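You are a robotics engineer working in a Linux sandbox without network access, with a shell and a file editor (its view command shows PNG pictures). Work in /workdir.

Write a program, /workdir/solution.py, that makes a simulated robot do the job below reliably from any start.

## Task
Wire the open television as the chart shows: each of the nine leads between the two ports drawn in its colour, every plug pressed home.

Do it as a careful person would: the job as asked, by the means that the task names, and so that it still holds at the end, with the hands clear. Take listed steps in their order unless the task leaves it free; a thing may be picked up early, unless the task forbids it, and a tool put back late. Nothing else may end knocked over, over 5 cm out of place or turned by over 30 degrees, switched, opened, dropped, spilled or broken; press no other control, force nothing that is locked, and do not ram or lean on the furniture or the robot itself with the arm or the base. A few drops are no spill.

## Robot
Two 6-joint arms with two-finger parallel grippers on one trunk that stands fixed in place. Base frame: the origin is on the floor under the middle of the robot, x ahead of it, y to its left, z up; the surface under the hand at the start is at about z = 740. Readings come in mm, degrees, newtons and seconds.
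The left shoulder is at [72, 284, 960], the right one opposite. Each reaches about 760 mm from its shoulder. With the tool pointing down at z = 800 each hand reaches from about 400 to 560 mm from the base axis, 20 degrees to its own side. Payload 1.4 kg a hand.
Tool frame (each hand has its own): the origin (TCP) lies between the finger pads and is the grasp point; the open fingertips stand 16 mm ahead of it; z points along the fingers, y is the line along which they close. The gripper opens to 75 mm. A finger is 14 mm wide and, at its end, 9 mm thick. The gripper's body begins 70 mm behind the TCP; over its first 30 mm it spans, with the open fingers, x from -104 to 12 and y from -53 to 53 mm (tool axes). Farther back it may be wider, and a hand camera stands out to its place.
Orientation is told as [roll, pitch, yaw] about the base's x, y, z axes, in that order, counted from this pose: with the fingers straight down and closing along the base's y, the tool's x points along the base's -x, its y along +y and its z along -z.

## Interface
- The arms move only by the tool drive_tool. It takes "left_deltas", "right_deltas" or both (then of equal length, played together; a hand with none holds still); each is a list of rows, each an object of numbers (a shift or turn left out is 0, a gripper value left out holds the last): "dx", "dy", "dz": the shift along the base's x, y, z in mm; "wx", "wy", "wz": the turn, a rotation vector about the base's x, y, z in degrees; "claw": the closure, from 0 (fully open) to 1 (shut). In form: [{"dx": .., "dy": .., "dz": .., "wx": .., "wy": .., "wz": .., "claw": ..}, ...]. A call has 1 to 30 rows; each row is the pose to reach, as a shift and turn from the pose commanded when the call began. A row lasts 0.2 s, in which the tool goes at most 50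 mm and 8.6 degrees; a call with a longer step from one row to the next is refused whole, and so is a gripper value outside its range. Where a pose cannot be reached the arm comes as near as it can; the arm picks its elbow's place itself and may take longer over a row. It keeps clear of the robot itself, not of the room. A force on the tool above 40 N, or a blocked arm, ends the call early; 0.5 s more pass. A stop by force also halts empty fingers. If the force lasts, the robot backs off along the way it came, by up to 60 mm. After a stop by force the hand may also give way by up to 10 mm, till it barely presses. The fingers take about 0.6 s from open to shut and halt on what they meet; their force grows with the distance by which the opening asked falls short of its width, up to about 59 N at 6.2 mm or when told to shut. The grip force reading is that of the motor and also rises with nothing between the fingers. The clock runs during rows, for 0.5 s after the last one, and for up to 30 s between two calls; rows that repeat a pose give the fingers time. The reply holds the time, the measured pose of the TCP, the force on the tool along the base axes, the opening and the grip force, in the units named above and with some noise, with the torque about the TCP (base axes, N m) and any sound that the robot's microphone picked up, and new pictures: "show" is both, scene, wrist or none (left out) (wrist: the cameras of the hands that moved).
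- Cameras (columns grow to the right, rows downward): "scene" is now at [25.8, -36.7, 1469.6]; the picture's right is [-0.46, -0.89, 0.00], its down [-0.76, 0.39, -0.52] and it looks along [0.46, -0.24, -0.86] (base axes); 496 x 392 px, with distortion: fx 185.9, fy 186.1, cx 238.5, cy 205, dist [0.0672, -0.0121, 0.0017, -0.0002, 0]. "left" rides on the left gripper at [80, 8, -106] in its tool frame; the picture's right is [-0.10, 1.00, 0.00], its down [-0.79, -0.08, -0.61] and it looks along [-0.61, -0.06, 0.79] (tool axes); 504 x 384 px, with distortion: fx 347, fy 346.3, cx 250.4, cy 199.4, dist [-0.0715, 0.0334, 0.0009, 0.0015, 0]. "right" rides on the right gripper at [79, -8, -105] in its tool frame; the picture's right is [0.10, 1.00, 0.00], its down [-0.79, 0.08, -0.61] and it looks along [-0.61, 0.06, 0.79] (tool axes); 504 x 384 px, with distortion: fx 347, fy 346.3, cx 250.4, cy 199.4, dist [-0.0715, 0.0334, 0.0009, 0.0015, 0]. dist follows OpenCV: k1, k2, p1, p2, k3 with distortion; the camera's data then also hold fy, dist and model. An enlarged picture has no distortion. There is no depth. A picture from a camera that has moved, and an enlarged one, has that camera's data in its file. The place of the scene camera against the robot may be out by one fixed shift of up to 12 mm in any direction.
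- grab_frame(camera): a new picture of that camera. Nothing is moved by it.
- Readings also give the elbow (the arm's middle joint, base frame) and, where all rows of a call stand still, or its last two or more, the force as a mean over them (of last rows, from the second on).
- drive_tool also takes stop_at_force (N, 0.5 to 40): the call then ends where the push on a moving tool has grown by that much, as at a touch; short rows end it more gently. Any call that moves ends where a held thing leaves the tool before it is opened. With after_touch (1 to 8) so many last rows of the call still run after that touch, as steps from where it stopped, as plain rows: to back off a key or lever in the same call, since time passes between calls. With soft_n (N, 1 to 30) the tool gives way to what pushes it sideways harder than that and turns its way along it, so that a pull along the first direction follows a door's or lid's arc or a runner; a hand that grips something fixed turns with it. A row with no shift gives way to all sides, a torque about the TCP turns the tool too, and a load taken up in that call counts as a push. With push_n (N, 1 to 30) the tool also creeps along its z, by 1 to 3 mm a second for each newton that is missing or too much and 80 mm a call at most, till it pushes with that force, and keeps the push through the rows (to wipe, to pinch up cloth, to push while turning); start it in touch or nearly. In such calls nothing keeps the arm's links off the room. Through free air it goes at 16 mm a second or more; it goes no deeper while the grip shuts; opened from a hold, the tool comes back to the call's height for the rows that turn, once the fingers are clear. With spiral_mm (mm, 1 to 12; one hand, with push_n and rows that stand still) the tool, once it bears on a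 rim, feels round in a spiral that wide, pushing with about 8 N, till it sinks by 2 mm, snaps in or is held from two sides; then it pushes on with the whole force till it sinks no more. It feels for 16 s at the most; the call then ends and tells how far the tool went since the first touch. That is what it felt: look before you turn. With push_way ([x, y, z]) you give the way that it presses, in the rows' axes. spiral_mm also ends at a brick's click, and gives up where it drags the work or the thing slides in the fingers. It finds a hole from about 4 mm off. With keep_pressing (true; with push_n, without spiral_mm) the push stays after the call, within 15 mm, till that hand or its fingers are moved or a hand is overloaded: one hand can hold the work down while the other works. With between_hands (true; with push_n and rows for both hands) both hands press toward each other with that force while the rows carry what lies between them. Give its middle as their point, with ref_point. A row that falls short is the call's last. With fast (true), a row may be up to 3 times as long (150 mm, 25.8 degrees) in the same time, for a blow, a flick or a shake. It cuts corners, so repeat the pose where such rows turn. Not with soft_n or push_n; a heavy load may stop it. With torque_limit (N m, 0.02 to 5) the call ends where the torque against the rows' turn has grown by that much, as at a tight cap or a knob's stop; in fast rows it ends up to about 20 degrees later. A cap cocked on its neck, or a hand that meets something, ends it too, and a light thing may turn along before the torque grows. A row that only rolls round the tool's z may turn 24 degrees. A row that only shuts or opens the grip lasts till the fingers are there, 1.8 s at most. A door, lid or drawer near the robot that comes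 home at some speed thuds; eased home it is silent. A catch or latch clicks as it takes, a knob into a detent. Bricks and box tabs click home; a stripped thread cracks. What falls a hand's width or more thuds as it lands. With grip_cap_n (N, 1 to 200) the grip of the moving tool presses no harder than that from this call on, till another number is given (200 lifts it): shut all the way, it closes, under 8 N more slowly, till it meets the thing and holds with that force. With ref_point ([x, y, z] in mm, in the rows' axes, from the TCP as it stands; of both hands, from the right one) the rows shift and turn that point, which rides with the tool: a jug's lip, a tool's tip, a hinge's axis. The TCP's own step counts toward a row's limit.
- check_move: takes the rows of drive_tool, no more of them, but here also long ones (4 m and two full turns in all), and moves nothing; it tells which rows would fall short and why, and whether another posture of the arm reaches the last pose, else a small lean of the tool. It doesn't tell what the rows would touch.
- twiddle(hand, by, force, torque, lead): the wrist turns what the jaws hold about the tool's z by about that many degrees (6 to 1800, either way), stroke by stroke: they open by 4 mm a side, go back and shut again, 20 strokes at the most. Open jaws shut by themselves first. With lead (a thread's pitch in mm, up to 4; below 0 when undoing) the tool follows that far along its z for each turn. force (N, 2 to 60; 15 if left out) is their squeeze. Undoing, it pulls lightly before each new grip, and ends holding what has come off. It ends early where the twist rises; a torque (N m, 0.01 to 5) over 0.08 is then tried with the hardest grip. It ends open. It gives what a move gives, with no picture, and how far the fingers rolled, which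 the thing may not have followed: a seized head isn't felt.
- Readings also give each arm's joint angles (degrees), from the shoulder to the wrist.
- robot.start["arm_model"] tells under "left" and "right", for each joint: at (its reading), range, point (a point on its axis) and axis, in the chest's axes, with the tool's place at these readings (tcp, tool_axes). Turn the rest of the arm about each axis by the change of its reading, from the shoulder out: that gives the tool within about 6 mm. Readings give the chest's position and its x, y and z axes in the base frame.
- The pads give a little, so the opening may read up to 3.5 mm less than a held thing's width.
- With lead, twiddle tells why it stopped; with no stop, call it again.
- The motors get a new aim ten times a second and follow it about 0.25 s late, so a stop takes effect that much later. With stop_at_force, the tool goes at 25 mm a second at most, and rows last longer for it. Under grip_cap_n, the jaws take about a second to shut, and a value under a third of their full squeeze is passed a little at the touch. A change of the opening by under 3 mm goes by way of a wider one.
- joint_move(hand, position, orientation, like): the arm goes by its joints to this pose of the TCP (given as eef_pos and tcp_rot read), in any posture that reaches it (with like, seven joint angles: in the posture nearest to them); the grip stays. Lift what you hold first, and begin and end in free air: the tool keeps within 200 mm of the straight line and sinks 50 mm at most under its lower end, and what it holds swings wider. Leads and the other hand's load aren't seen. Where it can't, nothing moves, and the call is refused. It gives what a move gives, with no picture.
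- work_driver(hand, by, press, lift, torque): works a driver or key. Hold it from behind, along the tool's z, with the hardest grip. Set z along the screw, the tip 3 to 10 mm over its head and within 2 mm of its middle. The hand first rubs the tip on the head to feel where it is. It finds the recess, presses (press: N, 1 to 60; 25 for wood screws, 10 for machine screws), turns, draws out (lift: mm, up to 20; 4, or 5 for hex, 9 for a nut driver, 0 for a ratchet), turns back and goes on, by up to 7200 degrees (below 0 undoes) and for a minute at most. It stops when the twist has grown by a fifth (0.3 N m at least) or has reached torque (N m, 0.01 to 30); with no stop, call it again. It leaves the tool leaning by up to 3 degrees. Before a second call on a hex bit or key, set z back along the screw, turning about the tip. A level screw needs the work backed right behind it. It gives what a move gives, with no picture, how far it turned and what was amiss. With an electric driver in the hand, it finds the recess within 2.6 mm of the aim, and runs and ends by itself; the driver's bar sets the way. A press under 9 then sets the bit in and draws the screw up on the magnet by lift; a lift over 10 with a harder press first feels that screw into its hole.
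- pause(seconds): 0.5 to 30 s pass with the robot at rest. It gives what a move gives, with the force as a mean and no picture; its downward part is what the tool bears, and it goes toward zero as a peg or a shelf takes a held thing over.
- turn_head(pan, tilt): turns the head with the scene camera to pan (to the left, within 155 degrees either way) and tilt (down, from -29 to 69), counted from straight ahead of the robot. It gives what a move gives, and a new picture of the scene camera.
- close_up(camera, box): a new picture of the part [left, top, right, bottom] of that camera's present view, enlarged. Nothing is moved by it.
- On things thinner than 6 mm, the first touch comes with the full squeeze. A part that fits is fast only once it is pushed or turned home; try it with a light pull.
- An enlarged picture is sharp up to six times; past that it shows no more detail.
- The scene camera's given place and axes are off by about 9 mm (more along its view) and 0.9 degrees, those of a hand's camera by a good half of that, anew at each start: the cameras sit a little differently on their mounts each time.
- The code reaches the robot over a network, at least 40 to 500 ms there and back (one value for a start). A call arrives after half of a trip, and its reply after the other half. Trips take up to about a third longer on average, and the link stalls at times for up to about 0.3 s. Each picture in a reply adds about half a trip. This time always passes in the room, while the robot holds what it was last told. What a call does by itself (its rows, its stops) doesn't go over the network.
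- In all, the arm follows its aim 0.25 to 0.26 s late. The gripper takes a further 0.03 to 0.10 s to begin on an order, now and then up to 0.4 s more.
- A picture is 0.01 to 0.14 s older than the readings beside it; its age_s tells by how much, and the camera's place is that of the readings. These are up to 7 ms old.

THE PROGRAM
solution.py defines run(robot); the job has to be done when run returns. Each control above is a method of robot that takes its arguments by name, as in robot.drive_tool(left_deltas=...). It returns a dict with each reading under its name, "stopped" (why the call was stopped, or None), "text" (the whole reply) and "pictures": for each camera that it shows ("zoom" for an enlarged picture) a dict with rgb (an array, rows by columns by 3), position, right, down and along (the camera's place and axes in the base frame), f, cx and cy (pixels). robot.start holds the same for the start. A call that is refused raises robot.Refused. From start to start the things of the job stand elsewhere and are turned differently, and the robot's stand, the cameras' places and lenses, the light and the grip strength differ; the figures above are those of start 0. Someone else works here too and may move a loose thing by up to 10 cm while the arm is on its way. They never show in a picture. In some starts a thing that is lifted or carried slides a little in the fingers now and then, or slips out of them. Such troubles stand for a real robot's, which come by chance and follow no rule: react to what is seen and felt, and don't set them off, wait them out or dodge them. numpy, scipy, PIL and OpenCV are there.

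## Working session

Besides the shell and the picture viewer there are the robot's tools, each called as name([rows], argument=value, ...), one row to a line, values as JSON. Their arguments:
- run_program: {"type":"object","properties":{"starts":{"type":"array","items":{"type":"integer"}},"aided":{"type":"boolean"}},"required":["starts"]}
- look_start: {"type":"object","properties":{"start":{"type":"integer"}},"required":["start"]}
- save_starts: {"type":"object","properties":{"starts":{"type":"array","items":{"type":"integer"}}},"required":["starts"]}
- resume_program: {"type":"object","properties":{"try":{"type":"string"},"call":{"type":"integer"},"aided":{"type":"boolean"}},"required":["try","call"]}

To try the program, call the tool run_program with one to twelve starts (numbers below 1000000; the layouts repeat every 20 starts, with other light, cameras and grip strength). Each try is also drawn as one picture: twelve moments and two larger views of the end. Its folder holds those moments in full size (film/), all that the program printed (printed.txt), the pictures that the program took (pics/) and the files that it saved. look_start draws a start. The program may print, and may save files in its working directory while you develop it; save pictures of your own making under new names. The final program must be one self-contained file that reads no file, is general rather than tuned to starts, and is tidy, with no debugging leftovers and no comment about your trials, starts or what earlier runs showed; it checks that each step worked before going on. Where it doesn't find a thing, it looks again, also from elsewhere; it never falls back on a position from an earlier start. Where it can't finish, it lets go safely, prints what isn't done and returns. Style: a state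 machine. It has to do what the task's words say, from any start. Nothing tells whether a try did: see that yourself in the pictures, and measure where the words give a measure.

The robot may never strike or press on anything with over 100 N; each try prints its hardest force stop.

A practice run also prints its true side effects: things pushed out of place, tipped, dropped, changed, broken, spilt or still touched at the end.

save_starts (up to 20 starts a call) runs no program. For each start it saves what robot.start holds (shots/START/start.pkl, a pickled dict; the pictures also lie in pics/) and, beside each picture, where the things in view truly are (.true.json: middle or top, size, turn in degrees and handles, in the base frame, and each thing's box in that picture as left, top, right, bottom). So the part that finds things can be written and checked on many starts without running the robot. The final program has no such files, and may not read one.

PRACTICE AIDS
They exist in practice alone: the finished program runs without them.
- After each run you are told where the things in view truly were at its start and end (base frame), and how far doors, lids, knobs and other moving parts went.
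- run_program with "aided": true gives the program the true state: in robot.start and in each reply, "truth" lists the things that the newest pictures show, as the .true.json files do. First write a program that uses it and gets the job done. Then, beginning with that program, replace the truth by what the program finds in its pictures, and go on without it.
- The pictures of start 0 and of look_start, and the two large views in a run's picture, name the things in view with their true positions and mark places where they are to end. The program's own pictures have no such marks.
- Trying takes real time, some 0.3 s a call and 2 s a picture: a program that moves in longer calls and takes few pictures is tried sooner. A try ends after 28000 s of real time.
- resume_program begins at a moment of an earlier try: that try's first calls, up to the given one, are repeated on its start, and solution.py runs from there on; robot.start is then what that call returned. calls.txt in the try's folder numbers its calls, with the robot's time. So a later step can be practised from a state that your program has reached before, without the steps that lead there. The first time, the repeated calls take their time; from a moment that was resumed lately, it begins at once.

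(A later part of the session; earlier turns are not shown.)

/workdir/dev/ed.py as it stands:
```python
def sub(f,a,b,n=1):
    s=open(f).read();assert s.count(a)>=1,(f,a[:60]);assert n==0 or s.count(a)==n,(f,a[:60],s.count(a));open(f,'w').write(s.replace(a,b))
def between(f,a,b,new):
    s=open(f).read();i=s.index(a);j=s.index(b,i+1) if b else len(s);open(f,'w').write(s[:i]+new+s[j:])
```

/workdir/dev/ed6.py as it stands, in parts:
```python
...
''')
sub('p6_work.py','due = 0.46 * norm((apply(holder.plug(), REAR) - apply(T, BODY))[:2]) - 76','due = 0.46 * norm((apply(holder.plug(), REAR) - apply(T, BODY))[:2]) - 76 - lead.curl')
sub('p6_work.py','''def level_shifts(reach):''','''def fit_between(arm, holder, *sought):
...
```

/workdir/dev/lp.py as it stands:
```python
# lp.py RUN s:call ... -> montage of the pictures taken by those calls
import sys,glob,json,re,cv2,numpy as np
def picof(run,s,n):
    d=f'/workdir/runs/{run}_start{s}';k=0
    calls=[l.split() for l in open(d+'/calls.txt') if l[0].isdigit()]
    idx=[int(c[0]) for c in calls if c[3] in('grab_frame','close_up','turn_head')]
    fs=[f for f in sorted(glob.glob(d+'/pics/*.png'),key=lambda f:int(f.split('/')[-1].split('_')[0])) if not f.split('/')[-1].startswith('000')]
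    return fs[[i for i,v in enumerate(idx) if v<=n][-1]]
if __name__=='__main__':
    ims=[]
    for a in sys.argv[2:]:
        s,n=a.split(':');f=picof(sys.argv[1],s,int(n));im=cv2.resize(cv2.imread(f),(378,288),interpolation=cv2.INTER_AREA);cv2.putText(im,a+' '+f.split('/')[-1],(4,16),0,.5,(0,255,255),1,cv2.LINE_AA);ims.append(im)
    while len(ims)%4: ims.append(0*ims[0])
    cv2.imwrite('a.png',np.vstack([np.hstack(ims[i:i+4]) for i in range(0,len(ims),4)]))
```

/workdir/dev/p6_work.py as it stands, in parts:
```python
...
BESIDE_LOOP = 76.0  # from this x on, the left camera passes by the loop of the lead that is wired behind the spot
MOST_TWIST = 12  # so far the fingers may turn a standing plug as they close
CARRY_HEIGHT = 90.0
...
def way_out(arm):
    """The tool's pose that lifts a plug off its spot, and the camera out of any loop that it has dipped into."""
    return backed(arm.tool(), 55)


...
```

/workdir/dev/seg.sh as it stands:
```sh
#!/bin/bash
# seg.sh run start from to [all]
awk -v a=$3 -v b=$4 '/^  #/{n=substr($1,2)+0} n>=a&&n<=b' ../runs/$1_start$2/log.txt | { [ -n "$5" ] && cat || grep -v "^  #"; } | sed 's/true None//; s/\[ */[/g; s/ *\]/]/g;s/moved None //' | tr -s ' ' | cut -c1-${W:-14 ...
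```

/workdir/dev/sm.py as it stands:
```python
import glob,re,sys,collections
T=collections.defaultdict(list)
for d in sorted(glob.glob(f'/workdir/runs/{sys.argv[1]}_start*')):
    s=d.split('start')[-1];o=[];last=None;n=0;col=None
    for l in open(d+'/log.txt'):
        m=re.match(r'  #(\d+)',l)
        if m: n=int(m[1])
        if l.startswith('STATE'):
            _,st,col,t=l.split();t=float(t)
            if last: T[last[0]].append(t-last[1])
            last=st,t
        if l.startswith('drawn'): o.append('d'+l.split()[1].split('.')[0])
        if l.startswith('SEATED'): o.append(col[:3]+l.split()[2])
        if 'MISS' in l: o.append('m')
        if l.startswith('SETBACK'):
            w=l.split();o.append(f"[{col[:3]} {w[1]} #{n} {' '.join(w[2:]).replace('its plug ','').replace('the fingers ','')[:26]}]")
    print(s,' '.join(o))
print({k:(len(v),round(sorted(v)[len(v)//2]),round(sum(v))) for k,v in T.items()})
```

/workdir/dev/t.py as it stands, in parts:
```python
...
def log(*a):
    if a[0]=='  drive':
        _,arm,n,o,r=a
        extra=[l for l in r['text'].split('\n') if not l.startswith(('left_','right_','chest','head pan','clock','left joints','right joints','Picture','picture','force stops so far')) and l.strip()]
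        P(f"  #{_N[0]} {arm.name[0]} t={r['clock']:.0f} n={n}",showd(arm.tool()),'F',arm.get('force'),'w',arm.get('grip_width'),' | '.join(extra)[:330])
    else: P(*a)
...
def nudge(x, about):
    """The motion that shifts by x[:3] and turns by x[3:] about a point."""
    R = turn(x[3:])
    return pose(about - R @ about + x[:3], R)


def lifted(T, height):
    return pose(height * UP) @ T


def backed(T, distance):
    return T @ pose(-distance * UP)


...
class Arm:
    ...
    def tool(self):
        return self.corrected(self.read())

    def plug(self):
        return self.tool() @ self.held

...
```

run_program(starts=[219,73,209,211,213,217,200,202,204,207,212,218], aided=true)

```text
start 219: the program ran to its end; ended at 386 s after 169 calls; force stops 0; side effects: tw brown b is still touched; picture: runs/065_start219/film.png
truly, at the start (base frame, mm): yellow lead middle [338.0, -115.0, 746.0]; yellow plug middle [225.0, -115.0, 748.0], turned -90.0 degrees; yellow plug middle [451.0, -115.0, 748.0], turned -90.0 degrees; blue lead middle [338.0, -150.0, 746.0]; blue plug middle [225.0, -150.0, 748.0], turned -90.0 degrees; blue plug middle [451.0, -150.0, 748.0], turned -90.0 degrees; brown lead middle [338.0, -185.0, 746.0]; brown plug middle [225.0, -185.0, 748.0], turned -90.0 degrees; brown plug middle [451.0, -185.0, 748.0], turned -90.0 degrees; green lead middle [338.0, -220.0, 746.0]; green plug middle [225.0, -220.0, 748.0], turned -90.0 degrees; green plug middle [451.0, -220.0, 748.0], turned -90.0 degrees; white lead middle [338.0, -255.0, 746.0]; white plug middle [225.0, -255.0, 748.0], turned -90.0 degrees; white plug middle [451.0, -255.0, 748.0], turned -90.0 degrees; pink lead middle [338.0, -290.0, 746.0]
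truly, at the end (base frame, mm): yellow lead middle [268.0, 126.0, 833.0]; blue lead middle [338.0, -150.0, 746.0]; blue plug middle [225.0, -150.0, 748.0], turned -90.0 degrees; blue plug middle [451.0, -150.0, 748.0], turned -90.0 degrees; brown lead middle [312.0, -77.0, 854.0]; brown plug middle [308.0, -23.0, 782.0], turned -168.0 degrees; brown plug middle [324.0, -178.0, 859.0], turned -177.0 degrees; green lead middle [338.0, -220.0, 746.0]; green plug middle [225.0, -220.0, 748.0], turned -90.0 degrees; green plug middle [451.0, -220.0, 748.0], turned -90.0 degrees; white lead middle [338.0, -255.0, 746.0]; white plug middle [225.0, -255.0, 748.0], turned -90.0 degrees; white plug middle [451.0, -255.0, 748.0], turned -90.0 degrees; pink lead middle [338.0, -290.0, 746.0]; pink plug middle [225.0, -290.0, 748.0], turned -90.0 degrees; pink plug middle [451.0, -290.0, 748.0], turned -90.0 degrees
time cap

start 73: the program ran to its end; ended at 367 s after 196 calls; force stops 0; side effects: tw brown a is still touched; tw brown b is still touched; tw brown lead is still touched; picture: runs/065_start73/film.png
truly, at the start (base frame, mm): yellow lead middle [340.0, -167.0, 746.0]; yellow plug middle [227.0, -167.0, 748.0], turned -90.0 degrees; yellow plug middle [453.0, -168.0, 748.0], turned -90.0 degrees; blue lead middle [340.0, -202.0, 746.0]; blue plug middle [227.0, -202.0, 748.0], turned -90.0 degrees; blue plug middle [453.0, -203.0, 748.0], turned -90.0 degrees; brown lead middle [340.0, -237.0, 746.0]; brown plug middle [227.0, -237.0, 748.0], turned -90.0 degrees; brown plug middle [453.0, -238.0, 748.0], turned -90.0 degrees; green lead middle [340.0, -272.0, 746.0]; green plug middle [227.0, -272.0, 748.0], turned -90.0 degrees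; green plug middle [453.0, -273.0, 748.0], turned -90.0 degrees; white lead middle [340.0, -307.0, 746.0]; white plug middle [227.0, -307.0, 748.0], turned -90.0 degrees; white plug middle [453.0, -308.0, 748.0], turned -90.0 degrees; pink lead middle [340.0, -342.0, 746.0]
truly, at the end (base frame, mm): yellow lead middle [250.0, 104.0, 819.0]; yellow plug middle [216.0, 94.0, 792.0], turned -98.0 degrees; yellow plug middle [286.0, 56.0, 792.0], turned -98.0 degrees; blue lead middle [340.0, -202.0, 746.0]; blue plug middle [227.0, -202.0, 748.0], turned -90.0 degrees; blue plug middle [453.0, -203.0, 748.0], turned -90.0 degrees; brown lead middle [343.0, -98.0, 859.0]; brown plug middle [305.0, -41.0, 829.0], turned -100.0 degrees; brown plug middle [349.0, -200.0, 849.0], turned -168.0 degrees; green lead middle [340.0, -272.0, 746.0]; green plug middle [227.0, -272.0, 748.0], turned -90.0 degrees; green plug middle [453.0, -273.0, 748.0], turned -90.0 degrees; white lead middle [340.0, -307.0, 746.0]; white plug middle [227.0, -307.0, 748.0], turned -90.0 degrees; white plug middle [453.0, -308.0, 748.0], turned -90.0 degrees; pink lead middle [340.0, -342.0, 746.0]

start 209: the program ran to its end; ended at 353 s after 180 calls; force stops 0; side effects: tw brown a is still touched; tw brown b is still touched; tw brown lead is still touched; picture: runs/065_start209/film.png
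truly, at the start (base frame, mm): yellow lead middle [338.0, -165.0, 746.0]; yellow plug middle [225.0, -165.0, 748.0], turned -90.0 degrees; yellow plug middle [451.0, -165.0, 748.0], turned -90.0 degrees; blue lead middle [338.0, -200.0, 746.0]; blue plug middle [225.0, -200.0, 748.0], turned -90.0 degrees; blue plug middle [451.0, -200.0, 748.0], turned -90.0 degrees; brown lead middle [338.0, -235.0, 746.0]; brown plug middle [225.0, -235.0, 748.0], turned -90.0 degrees; brown plug middle [451.0, -235.0, 748.0], turned -90.0 degrees; green lead middle [338.0, -270.0, 746.0]; green plug middle [225.0, -270.0, 748.0], turned -90.0 degrees; green plug middle [451.0, -270.0, 748.0], turned -90.0 degrees; white lead middle [338.0, -305.0, 746.0]; white plug middle [225.0, -305.0, 748.0], turned -90.0 degrees; white plug middle [451.0, -305.0, 748.0], turned -90.0 degrees; pink lead middle [338.0, -340.0, 746.0]
truly, at the end (base frame, mm): yellow lead middle [246.0, 49.0, 843.0]; yellow plug middle [201.0, 63.0, 792.0], turned -89.0 degrees; yellow plug middle [276.0, 37.0, 793.0], turned -88.0 degrees; blue lead middle [338.0, -200.0, 746.0]; blue plug middle [225.0, -200.0, 748.0], turned -90.0 degrees; blue plug middle [451.0, -200.0, 748.0], turned -90.0 degrees; brown lead middle [351.0, -107.0, 854.0]; brown plug middle [306.0, -54.0, 836.0], turned -90.0 degrees; brown plug middle [375.0, -208.0, 845.0], turned -159.0 degrees; green lead middle [338.0, -270.0, 746.0]; green plug middle [225.0, -270.0, 748.0], turned -90.0 degrees; green plug middle [451.0, -270.0, 748.0], turned -90.0 degrees; white lead middle [338.0, -305.0, 746.0]; white plug middle [225.0, -305.0, 748.0], turned -90.0 degrees; white plug middle [451.0, -305.0, 748.0], turned -90.0 degrees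; pink lead middle [338.0, -340.0, 746.0]

start 211: the program ran to its end; ended at 337 s after 188 calls; force stops 0; side effects: tw brown a is still touched; tw brown b is still touched; tw brown lead is still touched; picture: runs/065_start211/film.png
truly, at the start (base frame, mm): yellow lead middle [401.0, -225.0, 746.0]; yellow plug middle [289.0, -212.0, 748.0], turned -97.0 degrees; blue lead middle [397.0, -260.0, 746.0]; blue plug middle [284.0, -246.0, 748.0], turned -97.0 degrees; blue plug middle [509.0, -274.0, 748.0], turned -97.0 degrees; brown lead middle [392.0, -295.0, 746.0]; brown plug middle [280.0, -281.0, 748.0], turned -97.0 degrees; brown plug middle [505.0, -308.0, 748.0], turned -97.0 degrees; green lead middle [388.0, -329.0, 746.0]; green plug middle [276.0, -316.0, 748.0], turned -97.0 degrees; green plug middle [500.0, -343.0, 748.0], turned -97.0 degrees; white lead middle [384.0, -364.0, 746.0]; white plug middle [272.0, -351.0, 748.0], turned -97.0 degrees; white plug middle [496.0, -378.0, 748.0], turned -97.0 degrees; pink lead middle [380.0, -399.0, 746.0]; pink plug middle [268.0, -385.0, 748.0], turned -97.0 degrees
truly, at the end (base frame, mm): yellow lead middle [335.0, 19.0, 850.0]; yellow plug middle [299.0, 32.0, 792.0], turned -90.0 degrees; yellow plug middle [374.0, 4.0, 792.0], turned -90.0 degrees; blue lead middle [397.0, -261.0, 746.0]; blue plug middle [284.0, -247.0, 748.0], turned -97.0 degrees; blue plug middle [509.0, -274.0, 748.0], turned -97.0 degrees; brown lead middle [438.0, -141.0, 847.0]; brown plug middle [397.0, -85.0, 824.0], turned -92.0 degrees; brown plug middle [459.0, -242.0, 837.0], turned -160.0 degrees; green lead middle [388.0, -330.0, 746.0]; green plug middle [276.0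, -316.0, 748.0], turned -97.0 degrees; green plug middle [500.0, -343.0, 748.0], turned -97.0 degrees; white lead middle [383.0, -365.0, 746.0]; white plug middle [271.0, -351.0, 748.0], turned -97.0 degrees; white plug middle [496.0, -378.0, 748.0], turned -97.0 degrees; pink lead middle [379.0, -400.0, 746.0]

start 213: the program ran to its end; ended at 312 s after 172 calls; force stops 0; side effects: tw brown a is still touched; tw brown b is still touched; tw brown lead is still touched; picture: runs/065_start213/film.png
truly, at the start (base frame, mm): yellow lead middle [340.0, -167.0, 746.0]; yellow plug middle [227.0, -167.0, 748.0], turned -90.0 degrees; yellow plug middle [453.0, -167.0, 748.0], turned -90.0 degrees; blue lead middle [340.0, -202.0, 746.0]; blue plug middle [227.0, -202.0, 748.0], turned -90.0 degrees; blue plug middle [453.0, -202.0, 748.0], turned -90.0 degrees; brown lead middle [340.0, -237.0, 746.0]; brown plug middle [227.0, -237.0, 748.0], turned -90.0 degrees; brown plug middle [453.0, -237.0, 748.0], turned -90.0 degrees; green lead middle [340.0, -272.0, 746.0]; green plug middle [227.0, -272.0, 748.0], turned -90.0 degrees; green plug middle [453.0, -272.0, 748.0], turned -90.0 degrees; white lead middle [340.0, -307.0, 746.0]; white plug middle [227.0, -307.0, 748.0], turned -90.0 degrees; white plug middle [453.0, -307.0, 748.0], turned -90.0 degrees; pink lead middle [340.0, -342.0, 746.0]
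truly, at the end (base frame, mm): yellow lead middle [252.0, 76.0, 849.0]; yellow plug middle [216.0, 94.0, 792.0], turned -98.0 degrees; yellow plug middle [286.0, 56.0, 792.0], turned -97.0 degrees; blue lead middle [340.0, -202.0, 746.0]; blue plug middle [227.0, -202.0, 748.0], turned -90.0 degrees; blue plug middle [453.0, -202.0, 748.0], turned -90.0 degrees; brown lead middle [341.0, -95.0, 861.0]; brown plug middle [308.0, -42.0, 827.0], turned -100.0 degrees; brown plug middle [345.0, -195.0, 849.0], turned -169.0 degrees; green lead middle [340.0, -272.0, 746.0]; green plug middle [227.0, -272.0, 748.0], turned -90.0 degrees; green plug middle [453.0, -272.0, 748.0], turned -90.0 degrees; white lead middle [340.0, -307.0, 746.0]; white plug middle [227.0, -307.0, 748.0], turned -90.0 degrees; white plug middle [453.0, -307.0, 748.0], turned -90.0 degrees; pink lead middle [340.0, -342.0, 746.0]

start 217: the program ran to its end; ended at 354 s after 198 calls; force stops 0; side effects: tw brown a is still touched; tw brown b is still touched; tw brown lead is still touched; picture: runs/065_start217/film.png
truly, at the start (base frame, mm): yellow lead middle [334.0, -169.0, 746.0]; yellow plug middle [221.0, -174.0, 748.0], turned -87.0 degrees; yellow plug middle [447.0, -164.0, 748.0], turned -87.0 degrees; blue lead middle [336.0, -204.0, 746.0]; blue plug middle [223.0, -209.0, 748.0], turned -87.0 degrees; blue plug middle [449.0, -199.0, 748.0], turned -87.0 degrees; brown lead middle [337.0, -239.0, 746.0]; brown plug middle [224.0, -244.0, 748.0], turned -87.0 degrees; brown plug middle [450.0, -234.0, 748.0], turned -87.0 degrees; green lead middle [339.0, -274.0, 746.0]; green plug middle [226.0, -279.0, 748.0], turned -87.0 degrees;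 green plug middle [452.0, -269.0, 748.0], turned -87.0 degrees; white lead middle [340.0, -309.0, 746.0]; white plug middle [227.0, -314.0, 748.0], turned -87.0 degrees; white plug middle [453.0, -304.0, 748.0], turned -87.0 degrees; pink lead middle [342.0, -344.0, 746.0]
truly, at the end (base frame, mm): yellow lead middle [291.0, 65.0, 845.0]; yellow plug middle [246.0, 74.0, 792.0], turned -85.0 degrees; yellow plug middle [323.0, 52.0, 793.0], turned -84.0 degrees; blue lead middle [336.0, -206.0, 746.0]; blue plug middle [223.0, -211.0, 748.0], turned -88.0 degrees; blue plug middle [449.0, -202.0, 748.0], turned -87.0 degrees; brown lead middle [404.0, -85.0, 858.0]; brown plug middle [359.0, -34.0, 826.0], turned -86.0 degrees; brown plug middle [432.0, -184.0, 848.0], turned -155.0 degrees; green lead middle [338.0, -276.0, 746.0]; green plug middle [225.0, -281.0, 748.0], turned -88.0 degrees; green plug middle [451.0, -272.0, 748.0], turned -87.0 degrees; white lead middle [340.0, -311.0, 746.0]; white plug middle [227.0, -316.0, 748.0], turned -88.0 degrees; white plug middle [453.0, -307.0, 748.0], turned -87.0 degrees; pink lead middle [341.0, -346.0, 746.0]

start 200: the program ran to its end; ended at 390 s after 177 calls; force stops 0; side effects: tw brown b is still touched; tw yellow lead is still touched; picture: runs/065_start200/film.png
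truly, at the start (base frame, mm): yellow lead middle [388.0, -165.0, 746.0]; yellow plug middle [275.0, -165.0, 748.0], turned -90.0 degrees; yellow plug middle [501.0, -165.0, 748.0], turned -90.0 degrees; blue lead middle [388.0, -200.0, 746.0]; blue plug middle [275.0, -200.0, 748.0], turned -90.0 degrees; blue plug middle [501.0, -200.0, 748.0], turned -90.0 degrees; brown lead middle [388.0, -235.0, 746.0]; brown plug middle [275.0, -235.0, 748.0], turned -90.0 degrees; brown plug middle [501.0, -235.0, 748.0], turned -90.0 degrees; green lead middle [388.0, -270.0, 746.0]; green plug middle [275.0, -270.0, 748.0], turned -90.0 degrees; green plug middle [501.0, -270.0, 748.0], turned -90.0 degrees; white lead middle [388.0, -305.0, 746.0]; white plug middle [275.0, -305.0, 748.0], turned -90.0 degrees; white plug middle [501.0, -305.0, 748.0], turned -90.0 degrees; pink lead middle [388.0, -340.0, 746.0]
truly, at the end (base frame, mm): yellow lead middle [288.0, 44.0, 849.0]; blue lead middle [388.0, -201.0, 746.0]; blue plug middle [275.0, -201.0, 748.0], turned -90.0 degrees; blue plug middle [501.0, -200.0, 748.0], turned -90.0 degrees; brown lead middle [329.0, -141.0, 855.0]; brown plug middle [323.0, -76.0, 782.0], turned -170.0 degrees; brown plug middle [339.0, -243.0, 863.0], turned -179.0 degrees; green lead middle [388.0, -271.0, 746.0]; green plug middle [275.0, -271.0, 748.0], turned -90.0 degrees; green plug middle [501.0, -270.0, 748.0], turned -90.0 degrees; white lead middle [387.0, -306.0, 746.0]; white plug middle [274.0, -306.0, 748.0], turned -90.0 degrees; white plug middle [500.0, -306.0, 748.0], turned -90.0 degrees; pink lead middle [387.0, -341.0, 746.0]; pink plug middle [274.0, -340.0, 748.0], turned -90.0 degrees; pink plug middle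 [500.0, -341.0, 748.0], turned -90.0 degrees
time cap

start 202: the program ran to its end; ended at 333 s after 181 calls; force stops 0; side effects: tw brown a is still touched; tw brown b is still touched; tw brown lead is still touched; picture: runs/065_start202/film.png
truly, at the start (base frame, mm): yellow lead middle [391.0, -218.0, 746.0]; yellow plug middle [278.0, -211.0, 748.0], turned -94.0 degrees; yellow plug middle [504.0, -226.0, 748.0], turned -94.0 degrees; blue lead middle [389.0, -253.0, 746.0]; blue plug middle [276.0, -246.0, 748.0], turned -94.0 degrees; blue plug middle [501.0, -261.0, 748.0], turned -94.0 degrees; brown lead middle [386.0, -288.0, 746.0]; brown plug middle [274.0, -280.0, 748.0], turned -94.0 degrees; brown plug middle [499.0, -296.0, 748.0], turned -94.0 degrees; green lead middle [384.0, -323.0, 746.0]; green plug middle [271.0, -315.0, 748.0], turned -94.0 degrees; green plug middle [497.0, -331.0, 748.0], turned -94.0 degrees; white lead middle [382.0, -358.0, 746.0]; white plug middle [269.0, -350.0, 748.0], turned -94.0 degrees; white plug middle [494.0, -366.0, 748.0], turned -94.0 degrees; pink lead middle [379.0, -393.0, 746.0]
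truly, at the end (base frame, mm): yellow lead middle [330.0, 49.0, 848.0]; yellow plug middle [293.0, 55.0, 792.0], turned -86.0 degrees; yellow plug middle [369.0, 34.0, 792.0], turned -85.0 degrees; blue lead middle [389.0, -253.0, 746.0]; blue plug middle [276.0, -245.0, 748.0], turned -94.0 degrees; blue plug middle [501.0, -261.0, 748.0], turned -94.0 degrees; brown lead middle [454.0, -104.0, 864.0]; brown plug middle [407.0, -56.0, 829.0], turned -85.0 degrees; brown plug middle [482.0, -201.0, 851.0], turned -155.0 degrees; green lead middle [384.0, -323.0, 746.0]; green plug middle [271.0, -315.0, 748.0], turned -94.0 degrees; green plug middle [497.0, -330.0, 748.0], turned -94.0 degrees; white lead middle [382.0, -358.0, 746.0]; white plug middle [269.0, -350.0, 748.0], turned -94.0 degrees; white plug middle [494.0, -365.0, 748.0], turned -94.0 degrees; pink lead middle [379.0, -393.0, 746.0]

start 204: the program ran to its end; ended at 386 s after 184 calls; force stops 0; side effects: tw brown b is still touched; picture: runs/065_start204/film.png
truly, at the start (base frame, mm): yellow lead middle [350.0, -215.0, 746.0]; yellow plug middle [237.0, -212.0, 748.0], turned -92.0 degrees; yellow plug middle [463.0, -218.0, 748.0], turned -92.0 degrees; blue lead middle [349.0, -250.0, 746.0]; blue plug middle [236.0, -247.0, 748.0], turned -92.0 degrees; blue plug middle [462.0, -253.0, 748.0], turned -92.0 degrees; brown lead middle [348.0, -285.0, 746.0]; brown plug middle [235.0, -282.0, 748.0], turned -92.0 degrees; brown plug middle [461.0, -288.0, 748.0], turned -92.0 degrees; green lead middle [347.0, -320.0, 746.0]; green plug middle [234.0, -317.0, 748.0], turned -92.0 degrees; green plug middle [460.0, -323.0, 748.0], turned -92.0 degrees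; white lead middle [346.0, -355.0, 746.0]; white plug middle [233.0, -352.0, 748.0], turned -92.0 degrees; white plug middle [459.0, -358.0, 748.0], turned -92.0 degrees; pink lead middle [345.0, -390.0, 746.0]
truly, at the end (base frame, mm): yellow lead middle [266.0, 28.0, 846.0]; yellow plug middle [227.0, 36.0, 792.0], turned -89.0 degrees; yellow plug middle [302.0, 9.0, 792.0], turned -89.0 degrees; blue lead middle [349.0, -248.0, 746.0]; blue plug middle [236.0, -246.0, 748.0], turned -91.0 degrees; blue plug middle [462.0, -252.0, 748.0], turned -93.0 degrees; brown lead middle [312.0, -158.0, 858.0]; brown plug middle [301.0, -108.0, 782.0], turned -164.0 degrees; brown plug middle [335.0, -256.0, 867.0], turned -171.0 degrees; green lead middle [348.0, -318.0, 746.0]; green plug middle [235.0, -316.0, 748.0], turned -91.0 degrees; green plug middle [461.0, -322.0, 748.0], turned -93.0 degrees; white lead middle [347.0, -353.0, 746.0]; white plug middle [234.0, -351.0, 748.0], turned -91.0 degrees; white plug middle [460.0, -357.0, 748.0], turned -92.0 degrees; pink lead middle [346.0, -388.0, 746.0]
time cap

start 207: the program ran to its end; ended at 361 s after 180 calls; force stops 0; side effects: tw brown a is still touched; tw brown b is still touched; tw brown lead is still touched; picture: runs/065_start207/film.png
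truly, at the start (base frame, mm): yellow lead middle [346.0, -215.0, 746.0]; yellow plug middle [233.0, -213.0, 748.0], turned -91.0 degrees; yellow plug middle [459.0, -218.0, 748.0], turned -91.0 degrees; blue lead middle [345.0, -250.0, 746.0]; blue plug middle [232.0, -248.0, 748.0], turned -91.0 degrees; blue plug middle [458.0, -253.0, 748.0], turned -91.0 degrees; brown lead middle [344.0, -285.0, 746.0]; brown plug middle [231.0, -283.0, 748.0], turned -91.0 degrees; brown plug middle [457.0, -288.0, 748.0], turned -91.0 degrees; green lead middle [343.0, -320.0, 746.0]; green plug middle [231.0, -318.0, 748.0], turned -91.0 degrees; green plug middle [456.0, -323.0, 748.0], turned -91.0 degrees; white lead middle [343.0, -355.0, 746.0]; white plug middle [230.0, -353.0, 748.0], turned -91.0 degrees; white plug middle [456.0, -358.0, 748.0], turned -91.0 degrees; pink lead middle [342.0, -390.0, 746.0]
truly, at the end (base frame, mm): yellow lead middle [274.0, 20.0, 847.0]; yellow plug middle [234.0, 21.0, 793.0], turned -81.0 degrees; yellow plug middle [312.0, 5.0, 792.0], turned -81.0 degrees; blue lead middle [345.0, -251.0, 746.0]; blue plug middle [232.0, -249.0, 748.0], turned -92.0 degrees; blue plug middle [458.0, -254.0, 748.0], turned -91.0 degrees; brown lead middle [406.0, -126.0, 859.0]; brown plug middle [358.0, -82.0, 831.0], turned -82.0 degrees; brown plug middle [441.0, -222.0, 842.0], turned -152.0 degrees; green lead middle [343.0, -321.0, 746.0]; green plug middle [230.0, -319.0, 748.0], turned -91.0 degrees; green plug middle [456.0, -324.0, 748.0], turned -91.0 degrees; white lead middle [342.0, -356.0, 746.0]; white plug middle [229.0, -354.0, 748.0], turned -92.0 degrees; white plug middle [455.0, -359.0, 748.0], turned -91.0 degrees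; pink lead middle [341.0, -391.0, 746.0]

start 212: the program ran to its end; ended at 389 s after 186 calls; force stops 0; side effects: tw brown b is still touched; picture: runs/065_start212/film.png
truly, at the start (base frame, mm): yellow lead middle [393.0, -123.0, 746.0]; yellow plug middle [281.0, -117.0, 748.0], turned -93.0 degrees; yellow plug middle [506.0, -130.0, 748.0], turned -93.0 degrees; blue lead middle [391.0, -158.0, 746.0]; blue plug middle [278.0, -151.0, 748.0], turned -93.0 degrees; blue plug middle [504.0, -165.0, 748.0], turned -93.0 degrees; brown lead middle [389.0, -193.0, 746.0]; brown plug middle [276.0, -186.0, 748.0], turned -93.0 degrees; brown plug middle [502.0, -200.0, 748.0], turned -93.0 degrees; green lead middle [387.0, -228.0, 746.0]; green plug middle [274.0, -221.0, 748.0], turned -93.0 degrees; green plug middle [500.0, -235.0, 748.0], turned -93.0 degrees; white lead middle [385.0, -263.0, 746.0]; white plug middle [272.0, -256.0, 748.0], turned -93.0 degrees; white plug middle [498.0, -270.0, 748.0], turned -93.0 degrees; pink lead middle [383.0, -298.0, 746.0]
truly, at the end (base frame, mm): yellow lead middle [315.0, 104.0, 847.0]; yellow plug middle [350.0, 87.0, 792.0], turned -90.0 degrees; blue lead middle [391.0, -157.0, 746.0]; blue plug middle [278.0, -150.0, 748.0], turned -93.0 degrees; blue plug middle [504.0, -164.0, 748.0], turned -94.0 degrees; brown lead middle [353.0, -83.0, 859.0]; brown plug middle [362.0, -182.0, 868.0], turned -178.0 degrees; green lead middle [387.0, -227.0, 746.0]; green plug middle [274.0, -220.0, 748.0], turned -93.0 degrees; green plug middle [500.0, -234.0, 748.0], turned -94.0 degrees; white lead middle [385.0, -262.0, 746.0]; white plug middle [272.0, -255.0, 748.0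], turned -93.0 degrees; white plug middle [498.0, -269.0, 748.0], turned -94.0 degrees; pink lead middle [384.0, -296.0, 746.0]; pink plug middle [271.0, -290.0, 748.0], turned -93.0 degrees; pink plug middle [496.0, -304.0, 748.0], turned -94.0 degrees
time cap

start 218: the program ran to its end; ended at 391 s after 181 calls; force stops 0; side effects: tw brown b is still touched; picture: runs/065_start218/film.png
truly, at the start (base frame, mm): yellow lead middle [347.0, -130.0, 746.0]; yellow plug middle [235.0, -123.0, 748.0], turned -94.0 degrees; yellow plug middle [460.0, -138.0, 748.0], turned -94.0 degrees; blue lead middle [345.0, -165.0, 746.0]; blue plug middle [232.0, -157.0, 748.0], turned -94.0 degrees; blue plug middle [458.0, -173.0, 748.0], turned -94.0 degrees; brown lead middle [343.0, -200.0, 746.0]; brown plug middle [230.0, -192.0, 748.0], turned -94.0 degrees; brown plug middle [455.0, -208.0, 748.0], turned -94.0 degrees; green lead middle [340.0, -235.0, 746.0]; green plug middle [227.0, -227.0, 748.0], turned -94.0 degrees; green plug middle [453.0, -243.0, 748.0], turned -94.0 degrees; white lead middle [338.0, -270.0, 746.0]; white plug middle [225.0, -262.0, 748.0], turned -94.0 degrees; white plug middle [451.0, -277.0, 748.0], turned -94.0 degrees; pink lead middle [335.0, -305.0, 746.0]
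truly, at the end (base frame, mm): yellow lead middle [274.0, 112.0, 848.0]; blue lead middle [346.0, -163.0, 746.0]; blue plug middle [233.0, -158.0, 748.0], turned -93.0 degrees; blue plug middle [459.0, -170.0, 748.0], turned -93.0 degrees; brown lead middle [334.0, -63.0, 854.0]; brown plug middle [320.0, -16.0, 782.0], turned -166.0 degrees; brown plug middle [360.0, -161.0, 861.0], turned -168.0 degrees; green lead middle [342.0, -233.0, 746.0]; green plug middle [229.0, -226.0, 748.0], turned -93.0 degrees; green plug middle [454.0, -240.0, 748.0], turned -93.0 degrees; white lead middle [339.0, -268.0, 746.0]; white plug middle [226.0, -261.0, 748.0], turned -93.0 degrees; pink lead middle [337.0, -304.0, 746.0]; pink plug middle [224.0, -296.0, 748.0], turned -94.0 degrees; purple lead middle [335.0, -338.0, 746.0]; purple plug middle [223.0, -330.0, 748.0], turned -94.0 degrees
time cap
```

```bash
cd /workdir/dev; python sm.py 065 | cut -c1-200; for s in 219 211 200 212 73 217 202 207 209 213 204 218; do echo == $s $(grep VARIANT ../runs/065_start$s/log.txt); grep -E "snap [a-z]|heard:.*pop" ../runs/065_start$s/log.txt | tr -s ' ' | cut -c1-100; done; python - <<'E'
import re,cv2,numpy as np
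from lp import picof
ims=[]
for s in (211,73,217,202,207,209,213):
    row=[]
    for l in open(f'/workdir/runs/065_start{s}/log.txt'):
        if l.startswith('  snap'):
            n=int(l.split()[2]);im=cv2.resize(cv2.imread(picof('065',s,n)),(250,198));cv2.putText(im,f'{s} {l.split()[1]}',(4,16),0,.5,(0,255,255),1);row.append(im)
    if row: ims.append(np.vstack((row+[0*row[0]]*5)[:3]))
cv2.imwrite('a.png',np.hstack(ims))
E
```

```text
200 d0 m yel1 yel5
202 d0 yel1 yel5
204 d0 yel1 yel5 [bro take #180 isn't where it should be]
207 d0 yel1 yel5
209 d0 yel1 yel5
211 d0 yel1 m yel5
212 d0 [yel pick #21 isn't where it was seen] yel1 m yel5
213 d0 yel1 yel5
217 d0 m yel1 yel5
218 d0 [yel pick #23 missed its tongue] yel1 yel5
219 d0 yel1 m yel5
73 d0 m yel1 yel5
{'survey': (12, 11, 127), 'check_reach': (12, 0, 0), 'draw_tray': (12, 3, 39), 'choose': (26, 7, 318), 'find': (26, 3, 67), 'pick': (26, 38, 960), 'stand': (24, 22, 517), 'take': (20, 36, 710), 'carry
== 219 VARIANT 0
== 211 VARIANT 0
 snap grip 181 cam [44.9 60.1 73.3] F [-0.8 0.4 0.1] {'snap': 2}
 snap half 183 cam [41.3 70.8 98. ] F [ 1.3 -2.2 -0.4] {'snap': 2}
 snap go 185 cam [ 39.9 81.1 120. ] F [ 1.2 -2.1 -0.7] {'snap': 2}
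 snap go 188 cam [-18.5 -28.2 122. ] F [ 2.5 -3.5 0.4] {'snap': 2}
== 200 VARIANT 0
== 212 VARIANT 0
== 73 VARIANT 1
 snap grip 189 cam [47.3 65. 51.7] F [ 0.3 -0.7 -0.7] {'snap': 2}
 snap half 191 cam [58.9 66.3 77.4] F [-1.5 0.9 -0.6] {'snap': 2}
 snap go 193 cam [69.5 67.6 99.7] F [-0.8 0.8 -1.7] {'snap': 2}
 snap go 196 cam [ -9.2 -30.2 133.2] F [-0.1 -1.4 1.1] {'snap': 2}
== 217 VARIANT 1
 snap grip 191 cam [45.6 62.8 72. ] F [ 0.3 -0.1 0.3] {'snap': 2}
 snap half 193 cam [55.6 64.7 95.1] F [-1. 0.3 -0.6] {'snap': 2}
 snap go 195 cam [ 66.4 64.8 118.3] F [-0.9 -0.2 -1.4] {'snap': 2}
 snap go 198 cam [-20.7 -27.7 118.7] F [-1.6 1.1 0.8] {'snap': 2}
== 202 VARIANT 1
 snap grip 174 cam [45.2 62.3 72.6] F [-1. 0.5 0.2] {'snap': 2}
 snap half 176 cam [54.7 64.5 95.1] F [ 0.8 0. -1.5] {'snap': 2}
 snap go 178 cam [ 65.7 65.2 118.1] F [-1.1 1.7 -0.2] {'snap': 2}
 snap go 181 cam [-13.7 -29.9 129.9] F [ 0.3 -2.1 -0.1] {'snap': 2}
== 207 VARIANT 1
 snap grip 173 cam [45.5 66. 66.4] F [-0.2 -0.2 0.2] {'snap': 2}
 snap half 175 cam [55.1 68.6 88.5] F [-0.9 -0.2 -1.3] {'snap': 2}
 snap go 177 cam [ 65.1 68.3 110.4] F [-1. 0.4 -1.8] {'snap': 2}
 snap go 180 cam [-13.7 -29.1 132.9] F [ 2.4 -3.6 0.2] {'snap': 2}
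== 209 VARIANT 2
 snap grip 173 cam [46.9 60. 53. ] F [0.4 0.8 0. ] {'snap': 2}
 snap half 175 cam [58.8 61.4 77.6] F [-1.1 0.2 -1. ] {'snap': 2}
 snap go 177 cam [ 69.2 61.3 101.2] F [-0.3 0.4 -2.3] {'snap': 2}
 snap go 180 cam [ -4.1 -27.7 141.3] F [ 0.5 -0.9 1.4] {'snap': 2}
== 213 VARIANT 2
 snap grip 165 cam [56.8 66.2 55.8] F [-0.6 0.9 -0.1] {'snap': 2}
 snap half 167 cam [68.4 66.4 80.4] F [-2. 2.4 -0.6] {'snap': 2}
 snap go 169 cam [ 78.5 65.9 102.9] F [-2.6 3.2 -0.6] {'snap': 2}
 snap go 172 cam [ -9.4 -29.5 132.8] F [-0.8 0.5 0.8] {'snap': 2}
== 204 VARIANT 2
== 218 VARIANT 2
```

View /workdir/dev/a.png

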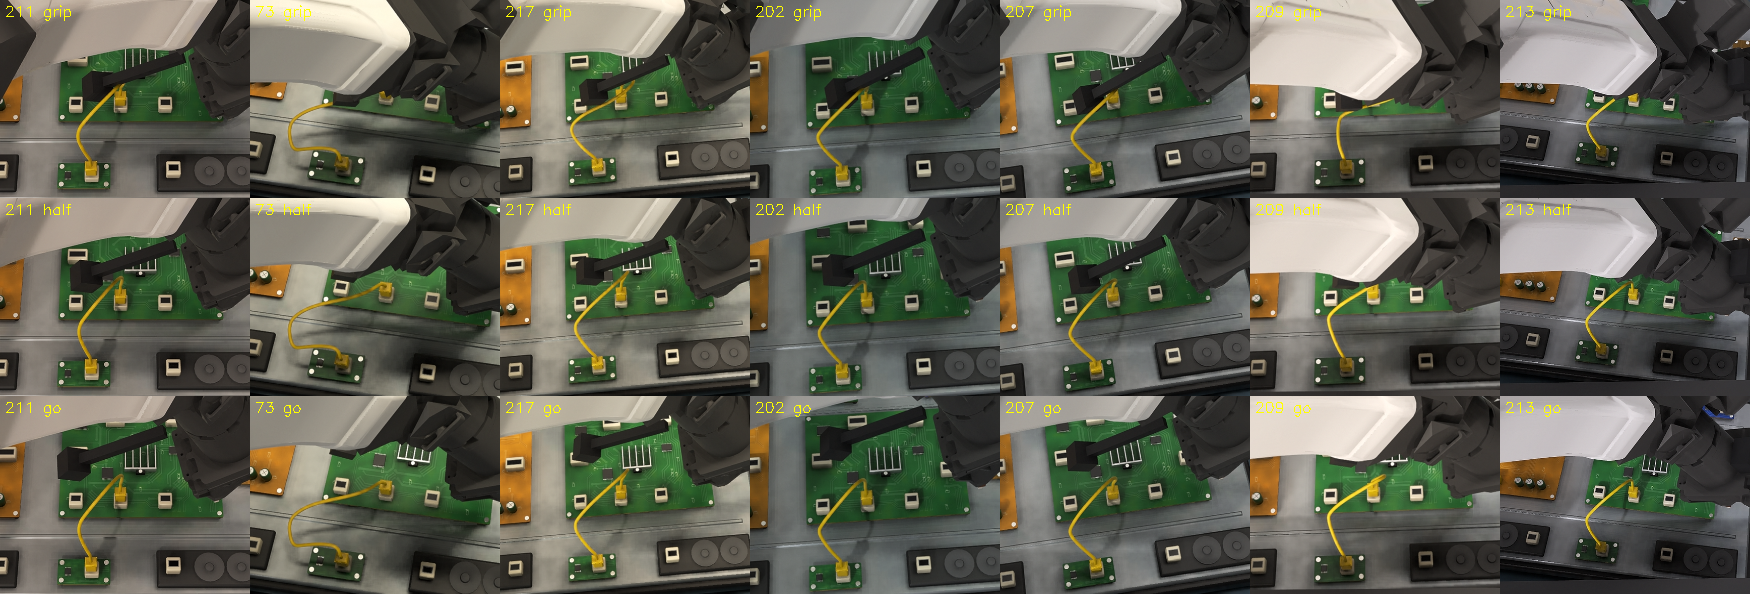

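```bash
cd /workdir/dev; for s in 211 73 217 202 207 209 213; do grep "  held" ../runs/065_start$s/log.txt | tail -1 | tr -s ' '| cut -c1-120; done; W=150 ./seg.sh 065 204 160 186 all | grep -v "^ #.* r " | tail -22; for s in 211 73 217 202 207 209 213 219 200 212 204 218; do grep -A4 "STATE carry yellow" ../runs/065_start$s/log.txt | grep -E "held|SETB" | head -1| tr -s ' '| cut -c1-120; done
python - <<'E'
from ed import *
sub('p6_work.py','''    return backed(arm.tool(), 55)
''','''    return lifted(nudge(np.array([0, 0, 0, 0, 0, -10.0]), arm.plug()[:3, 3]) @ arm.tool(), 50)
''')
E
grep -n "def fit_standing" -A1 p6_work.py
```

```text
 held 186 a 22.81 grip [-1.4 -0.1 13.2] moved [-0.3 0. 0.1] sh 0.62 tilt 2.28 true 5
 held 194 a 27.76 grip [ 2. 0.2 13.6] moved [3. 0.4 1.8] sh 0.72 tilt 6.72 true 9
 held 196 a 25.36 grip [-1.7 0.2 12.8] moved [ 0.5 0.1 -0.3] sh 0.76 tilt 0.27 true 0
 held 179 a 20.36 grip [-1.1 0.3 13. ] moved [-0.9 0.2 0.1] sh 0.66 tilt 4.71 true 0
 held 178 a 19.15 grip [-1.3 -0.1 12.6] moved [-1.2 0.1 -0.6] sh 0.73 tilt 8.7 true 6
 held 178 a 20.58 grip [-0.5 -0.4 13.3] moved [ 0.4 -0.2 0.2] sh 0.74 tilt 13.81 true 12
 held 170 a 24.06 grip [-0. 0.2 13.1] moved [0.8 0.4 0. ] sh 0.66 tilt 9.27 true 12
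sight left 0 [1.7 0.8 2.7 -0. -0.9 -0.] 0.72
 #170 l t=354 n=11 [70.4 -31.1 57.8 -24.8 -24.3 -87.5] F [-0.2 0.4 -0.4] w 35.4 
 #171 l t=357 n=11 [70.5 -29.6 54.3 -24.6 -24.1 -87.5] F [-2.5 2.3 -0.3] w 35.4 
 close 172 [68. -67.7 -17.7] tilt 14.27 hd -73.57 moved [-1.7 -2. -0. -3.5 -4.2 -15.7] sh 0.57 true 12
 wrong 0.0
 #173 l t=362 n=7 [57.2 -27.4 49.7 -22.7 -30.1 -71.2] F [-1.2 3.1 0.1] w 35.4 
 #174 l t=366 n=12 [64.5 -44.6 29.3 -23.9 -30.7 -83.6] F [-0.7 -0.2 0.3] w 35.4 
 #175 l t=369 n=11 [64.1 -43.8 27.2 -23.7 -30.4 -83.5] F [-0.4 0.5 -0.2] w 35.4 
 close 176 [68. -66.3 -17.7] tilt 13.59 hd -77.74 moved [1.3 0.4 -0.3 1. 0.7 1.9] sh 0.75 true 12
 #177 l t=372 n=11 [66.8 -50.2 16.4 -24.3 -29.1 -85.6] F [-0.8 0.5 0.1] w 35.4 
 close 178 [65.5 -58.1 -17.7] tilt 12.01 hd -69.66 moved [8.3 -0.4 -2. -1.9 1.5 -9.8] sh 0.24 true 12
 #179 l t=377 n=12 [64.8 -55.9 10.2 -24.5 -29. -85.4] F [-0.4 -0.1 -0.2] w 35.4 
 #180 l t=380 n=11 [65.9 -55.2 10.3 -24.5 -29.3 -85.3] F [-0.4 -0.9 -0.3] w 35.4 
 close 181 [68.2 -66.5 -17.7] tilt 13.04 hd -81.01 moved [-0.2 0.1 0.1 0.7 0.6 -8.5] sh 0.28 true 12
SETBACK take its plug isn't where it should be
STATE recover brown 380.0
 #183 l t=383 n=1 [66. -55.1 10.3 -24.5 -29.3 -85.3] F [-1.5 0.4 -0.2] w 52.7 
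 #184 l t=385 n=9 [65.4 -39.8 146.1 -24.3 -28.9 -85.3] F [-0.3 -0.4 -0.5] w 52.7 
STATE resume brown 385.4
STATE take brown 385.4
angle 21

 held 61 a 8.13 grip [-0.7 0. 15.2] moved [ 2.3 -0. 0.6] sh 0.75 tilt 6.76 true 5
 held 61 a -7.81 grip [ 1.5 -0. 12. ] moved [-0.5 0. 0.2] sh 0.99 tilt 15.09 true 15
 held 64 a 13.42 grip [ 2. -0.2 14.9] moved [ 4.4 -0.2 1.8] sh 0.76 tilt 7.74 true 6
 held 65 a 9.66 grip [ 0.1 0.1 12.8] moved [0.3 0. 0.1] sh 0.88 tilt 8.55 true 9
 held 65 a -2.52 grip [-0.7 0.1 12.3] moved [-1. 0.1 -0.6] sh 0.72 tilt 13.62 true 12
 held 64 a -2.26 grip [ 0.4 0.2 12.6] moved [1. 0.3 0.1] sh 0.78 tilt 12.97 true 10
 held 61 a 12.13 grip [ 0.2 -0. 13.2] moved [ 0.9 -0. 0.1] sh 0.86 tilt 9.74 true 10
 held 58 a 9.39 grip [-0. -0.2 12.1] moved [ 0.5 -0.3 -0.5] sh 0.59 tilt 1.59 true 3
 held 60 a 7.31 grip [ 1. -0.1 13.1] moved [ 2. -0.1 0.3] sh 0.65 tilt 8.66 true 3
 held 76 a 7.25 grip [ 2.6 0.4 14. ] moved [4. 0.3 1.9] sh 0.75 tilt 3.28 true 1
 held 65 a 5.57 grip [ 0.3 -0.1 13.9] moved [ 0.8 -0.1 0. ] sh 0.92 tilt 7.1 true 8
 held 83 a 15.59 grip [ 0.6 0. 13.7] moved [0.6 0.1 1. ] sh 0.86 tilt 2.49 true 1
151:def fit_standing(holder, pic, lead, plug, reach, depth):
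152-    """Fits a plug that stands on its tip, within a reach of the pose given. Its depth follows from the floor.
```

```bash
cd /workdir/dev; python lp.py 065 204:172 204:176 204:178 204:181; python strip.py ../solution.py; cp ../solution.py clean.py; (python dry.py clean.py 402 > d1.txt 2>&1 &  python dry.py clean.py 409 pop > d2.txt 2>&1; wait); tail -qn2 d1.txt d2.txt | cut -c1-300
```

```text
unused local fit_standing depth
1953 lines; longest 144
All leads are wired.
1362 {} {'survey': [7, 99, 293], 'draw_tray': [7, 99, 419], 'pick': [7, 99, 419], 'stand': [8, 99, 440], 'take': [8, 99, 48], 'carry': [10, 47, 35], 'insert': [9, 39, 55], 'hand_over': [10, 43, -1], 'carry_on': [7, 81, -1], 'choose': [8, 87, 293], 'return_tray': [7, 99, 419]}
All leads are wired.
3027 {} {'survey': [7, 99, 223], 'draw_tray': [7, 99, 359], 'pick': [7, 98, 359], 'stand': [7, 75, 387], 'take': [8, 51, 34], 'carry': [9, 20, 5], 'insert': [10, 19, 53], 'hand_over': [10, 20, -24], 'carry_on': [7, 23, -23], 'choose': [8, 64, 253], 'unplug': [8, 38, 209], 'give': [7, 46, -18], 'resu
```

View /workdir/dev/a.png

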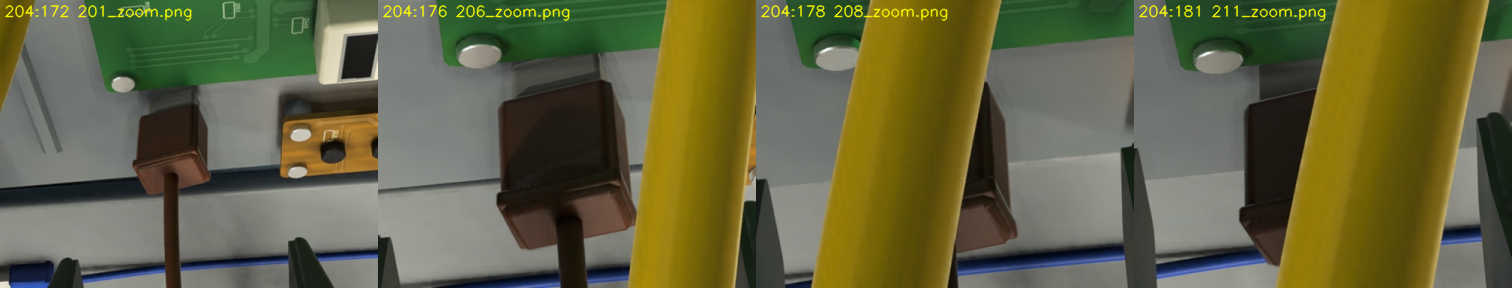

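```bash
cd /workdir/dev; python - <<'E'
from ed import *
sub('p6_work.py','MOST_TWIST = 12','MOST_TWIST = 14')
E
python strip.py ../solution.py; cp ../solution.py clean.py; mkdir -p old12; cp p[0-8]_*.py clean.py old12/; grep -nE "dbg|log\(|open\(|pickle|truth|trial" ../solution.py | grep -v "np.log" | head; head -22 ../solution.py; grep -n "def take(self)" -A28 ../solution.py
```

```text
unused local fit_standing depth
1953 lines; longest 144
"""Wires the open television as its chart shows.

For each lead, the right hand takes one plug by its tongue and stands the other one on its tip in the set.
The left hand takes that plug and presses it home, then takes the first one over and presses it home too.
The hands' cameras correct the arms' readings at each step; grip widths, a snap and the head's camera tell whether it worked.
"""

import copy
import re
from collections import Counter
from functools import lru_cache, partial

import cv2
import numpy as np
from scipy.optimize import linear_sum_assignment
from scipy.sparse import coo_matrix
from scipy.sparse.csgraph import dijkstra
from scipy.spatial.distance import cdist
from scipy.spatial.transform import Rotation

# ---------------------------------------------------------------- geometry
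# Poses are 4 x 4 matrices; lengths are in mm and angles in degrees.
1793:    def take(self):
1794-        """The left hand takes the standing plug by its body."""
1795-        left, lead, spot = self.left, self.lead, spot_for(self.lead)
1796-        angle, fit = best_angle(left, lead.free, LIKED_ANGLE), partial(fit_standing, self.right)
1797-        plug = plug_pose(spot + [0, 6, 0], -90, min(angle - LEAST_LEAN, -10))
1798-        self.come_over(plug @ inv(held_at(angle)))
1799-        plug = right_plug(left, self.right, lead, plug, angle, fit)
1800-        camera = apply(plug @ inv(held_at(angle)), CAMERA)
1801-        crowded = any(norm((mouth(socket) - camera)[:2]) < 55 for other in self.leads for socket in other.seated)
1802-        take_body(left, lead, plug, angle, APPROACH[1:], fit, twist=MOST_TWIST * crowded)
1803-        self.trails = None
1804-        return self.carry
1805-
1806-    def carry(self):
1807-        """Both hands lift the lead out from among the wired ones, and carry it over them to its first port."""
1808-        left, right, lead = self.left, self.right, self.lead
1809-        self.trails = self.trails or {arm: [arm.aim] for arm in (left, right)}
1810-        views = [view_held(left)]
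1811-        self.go({left: [left.eased(way_out(left))], right: [right.eased(lifted(right.tool(), 20))]}, 10)
1812-        check_hold(left, lead, [*views, view_held(left)])
1813-        self.go(ways_to(left, right, lead.free), 20)
1814-        return self.insert
1815-
1816-    def go(self, ways, pace):
1817-        """Moves both hands, and keeps their poses as read for the way back."""
1818-        for arm, way in ways.items():
1819-            self.trails[arm] += map(arm.as_read, way)
1820-        self.rig.move(ways, pace)
1821-
```

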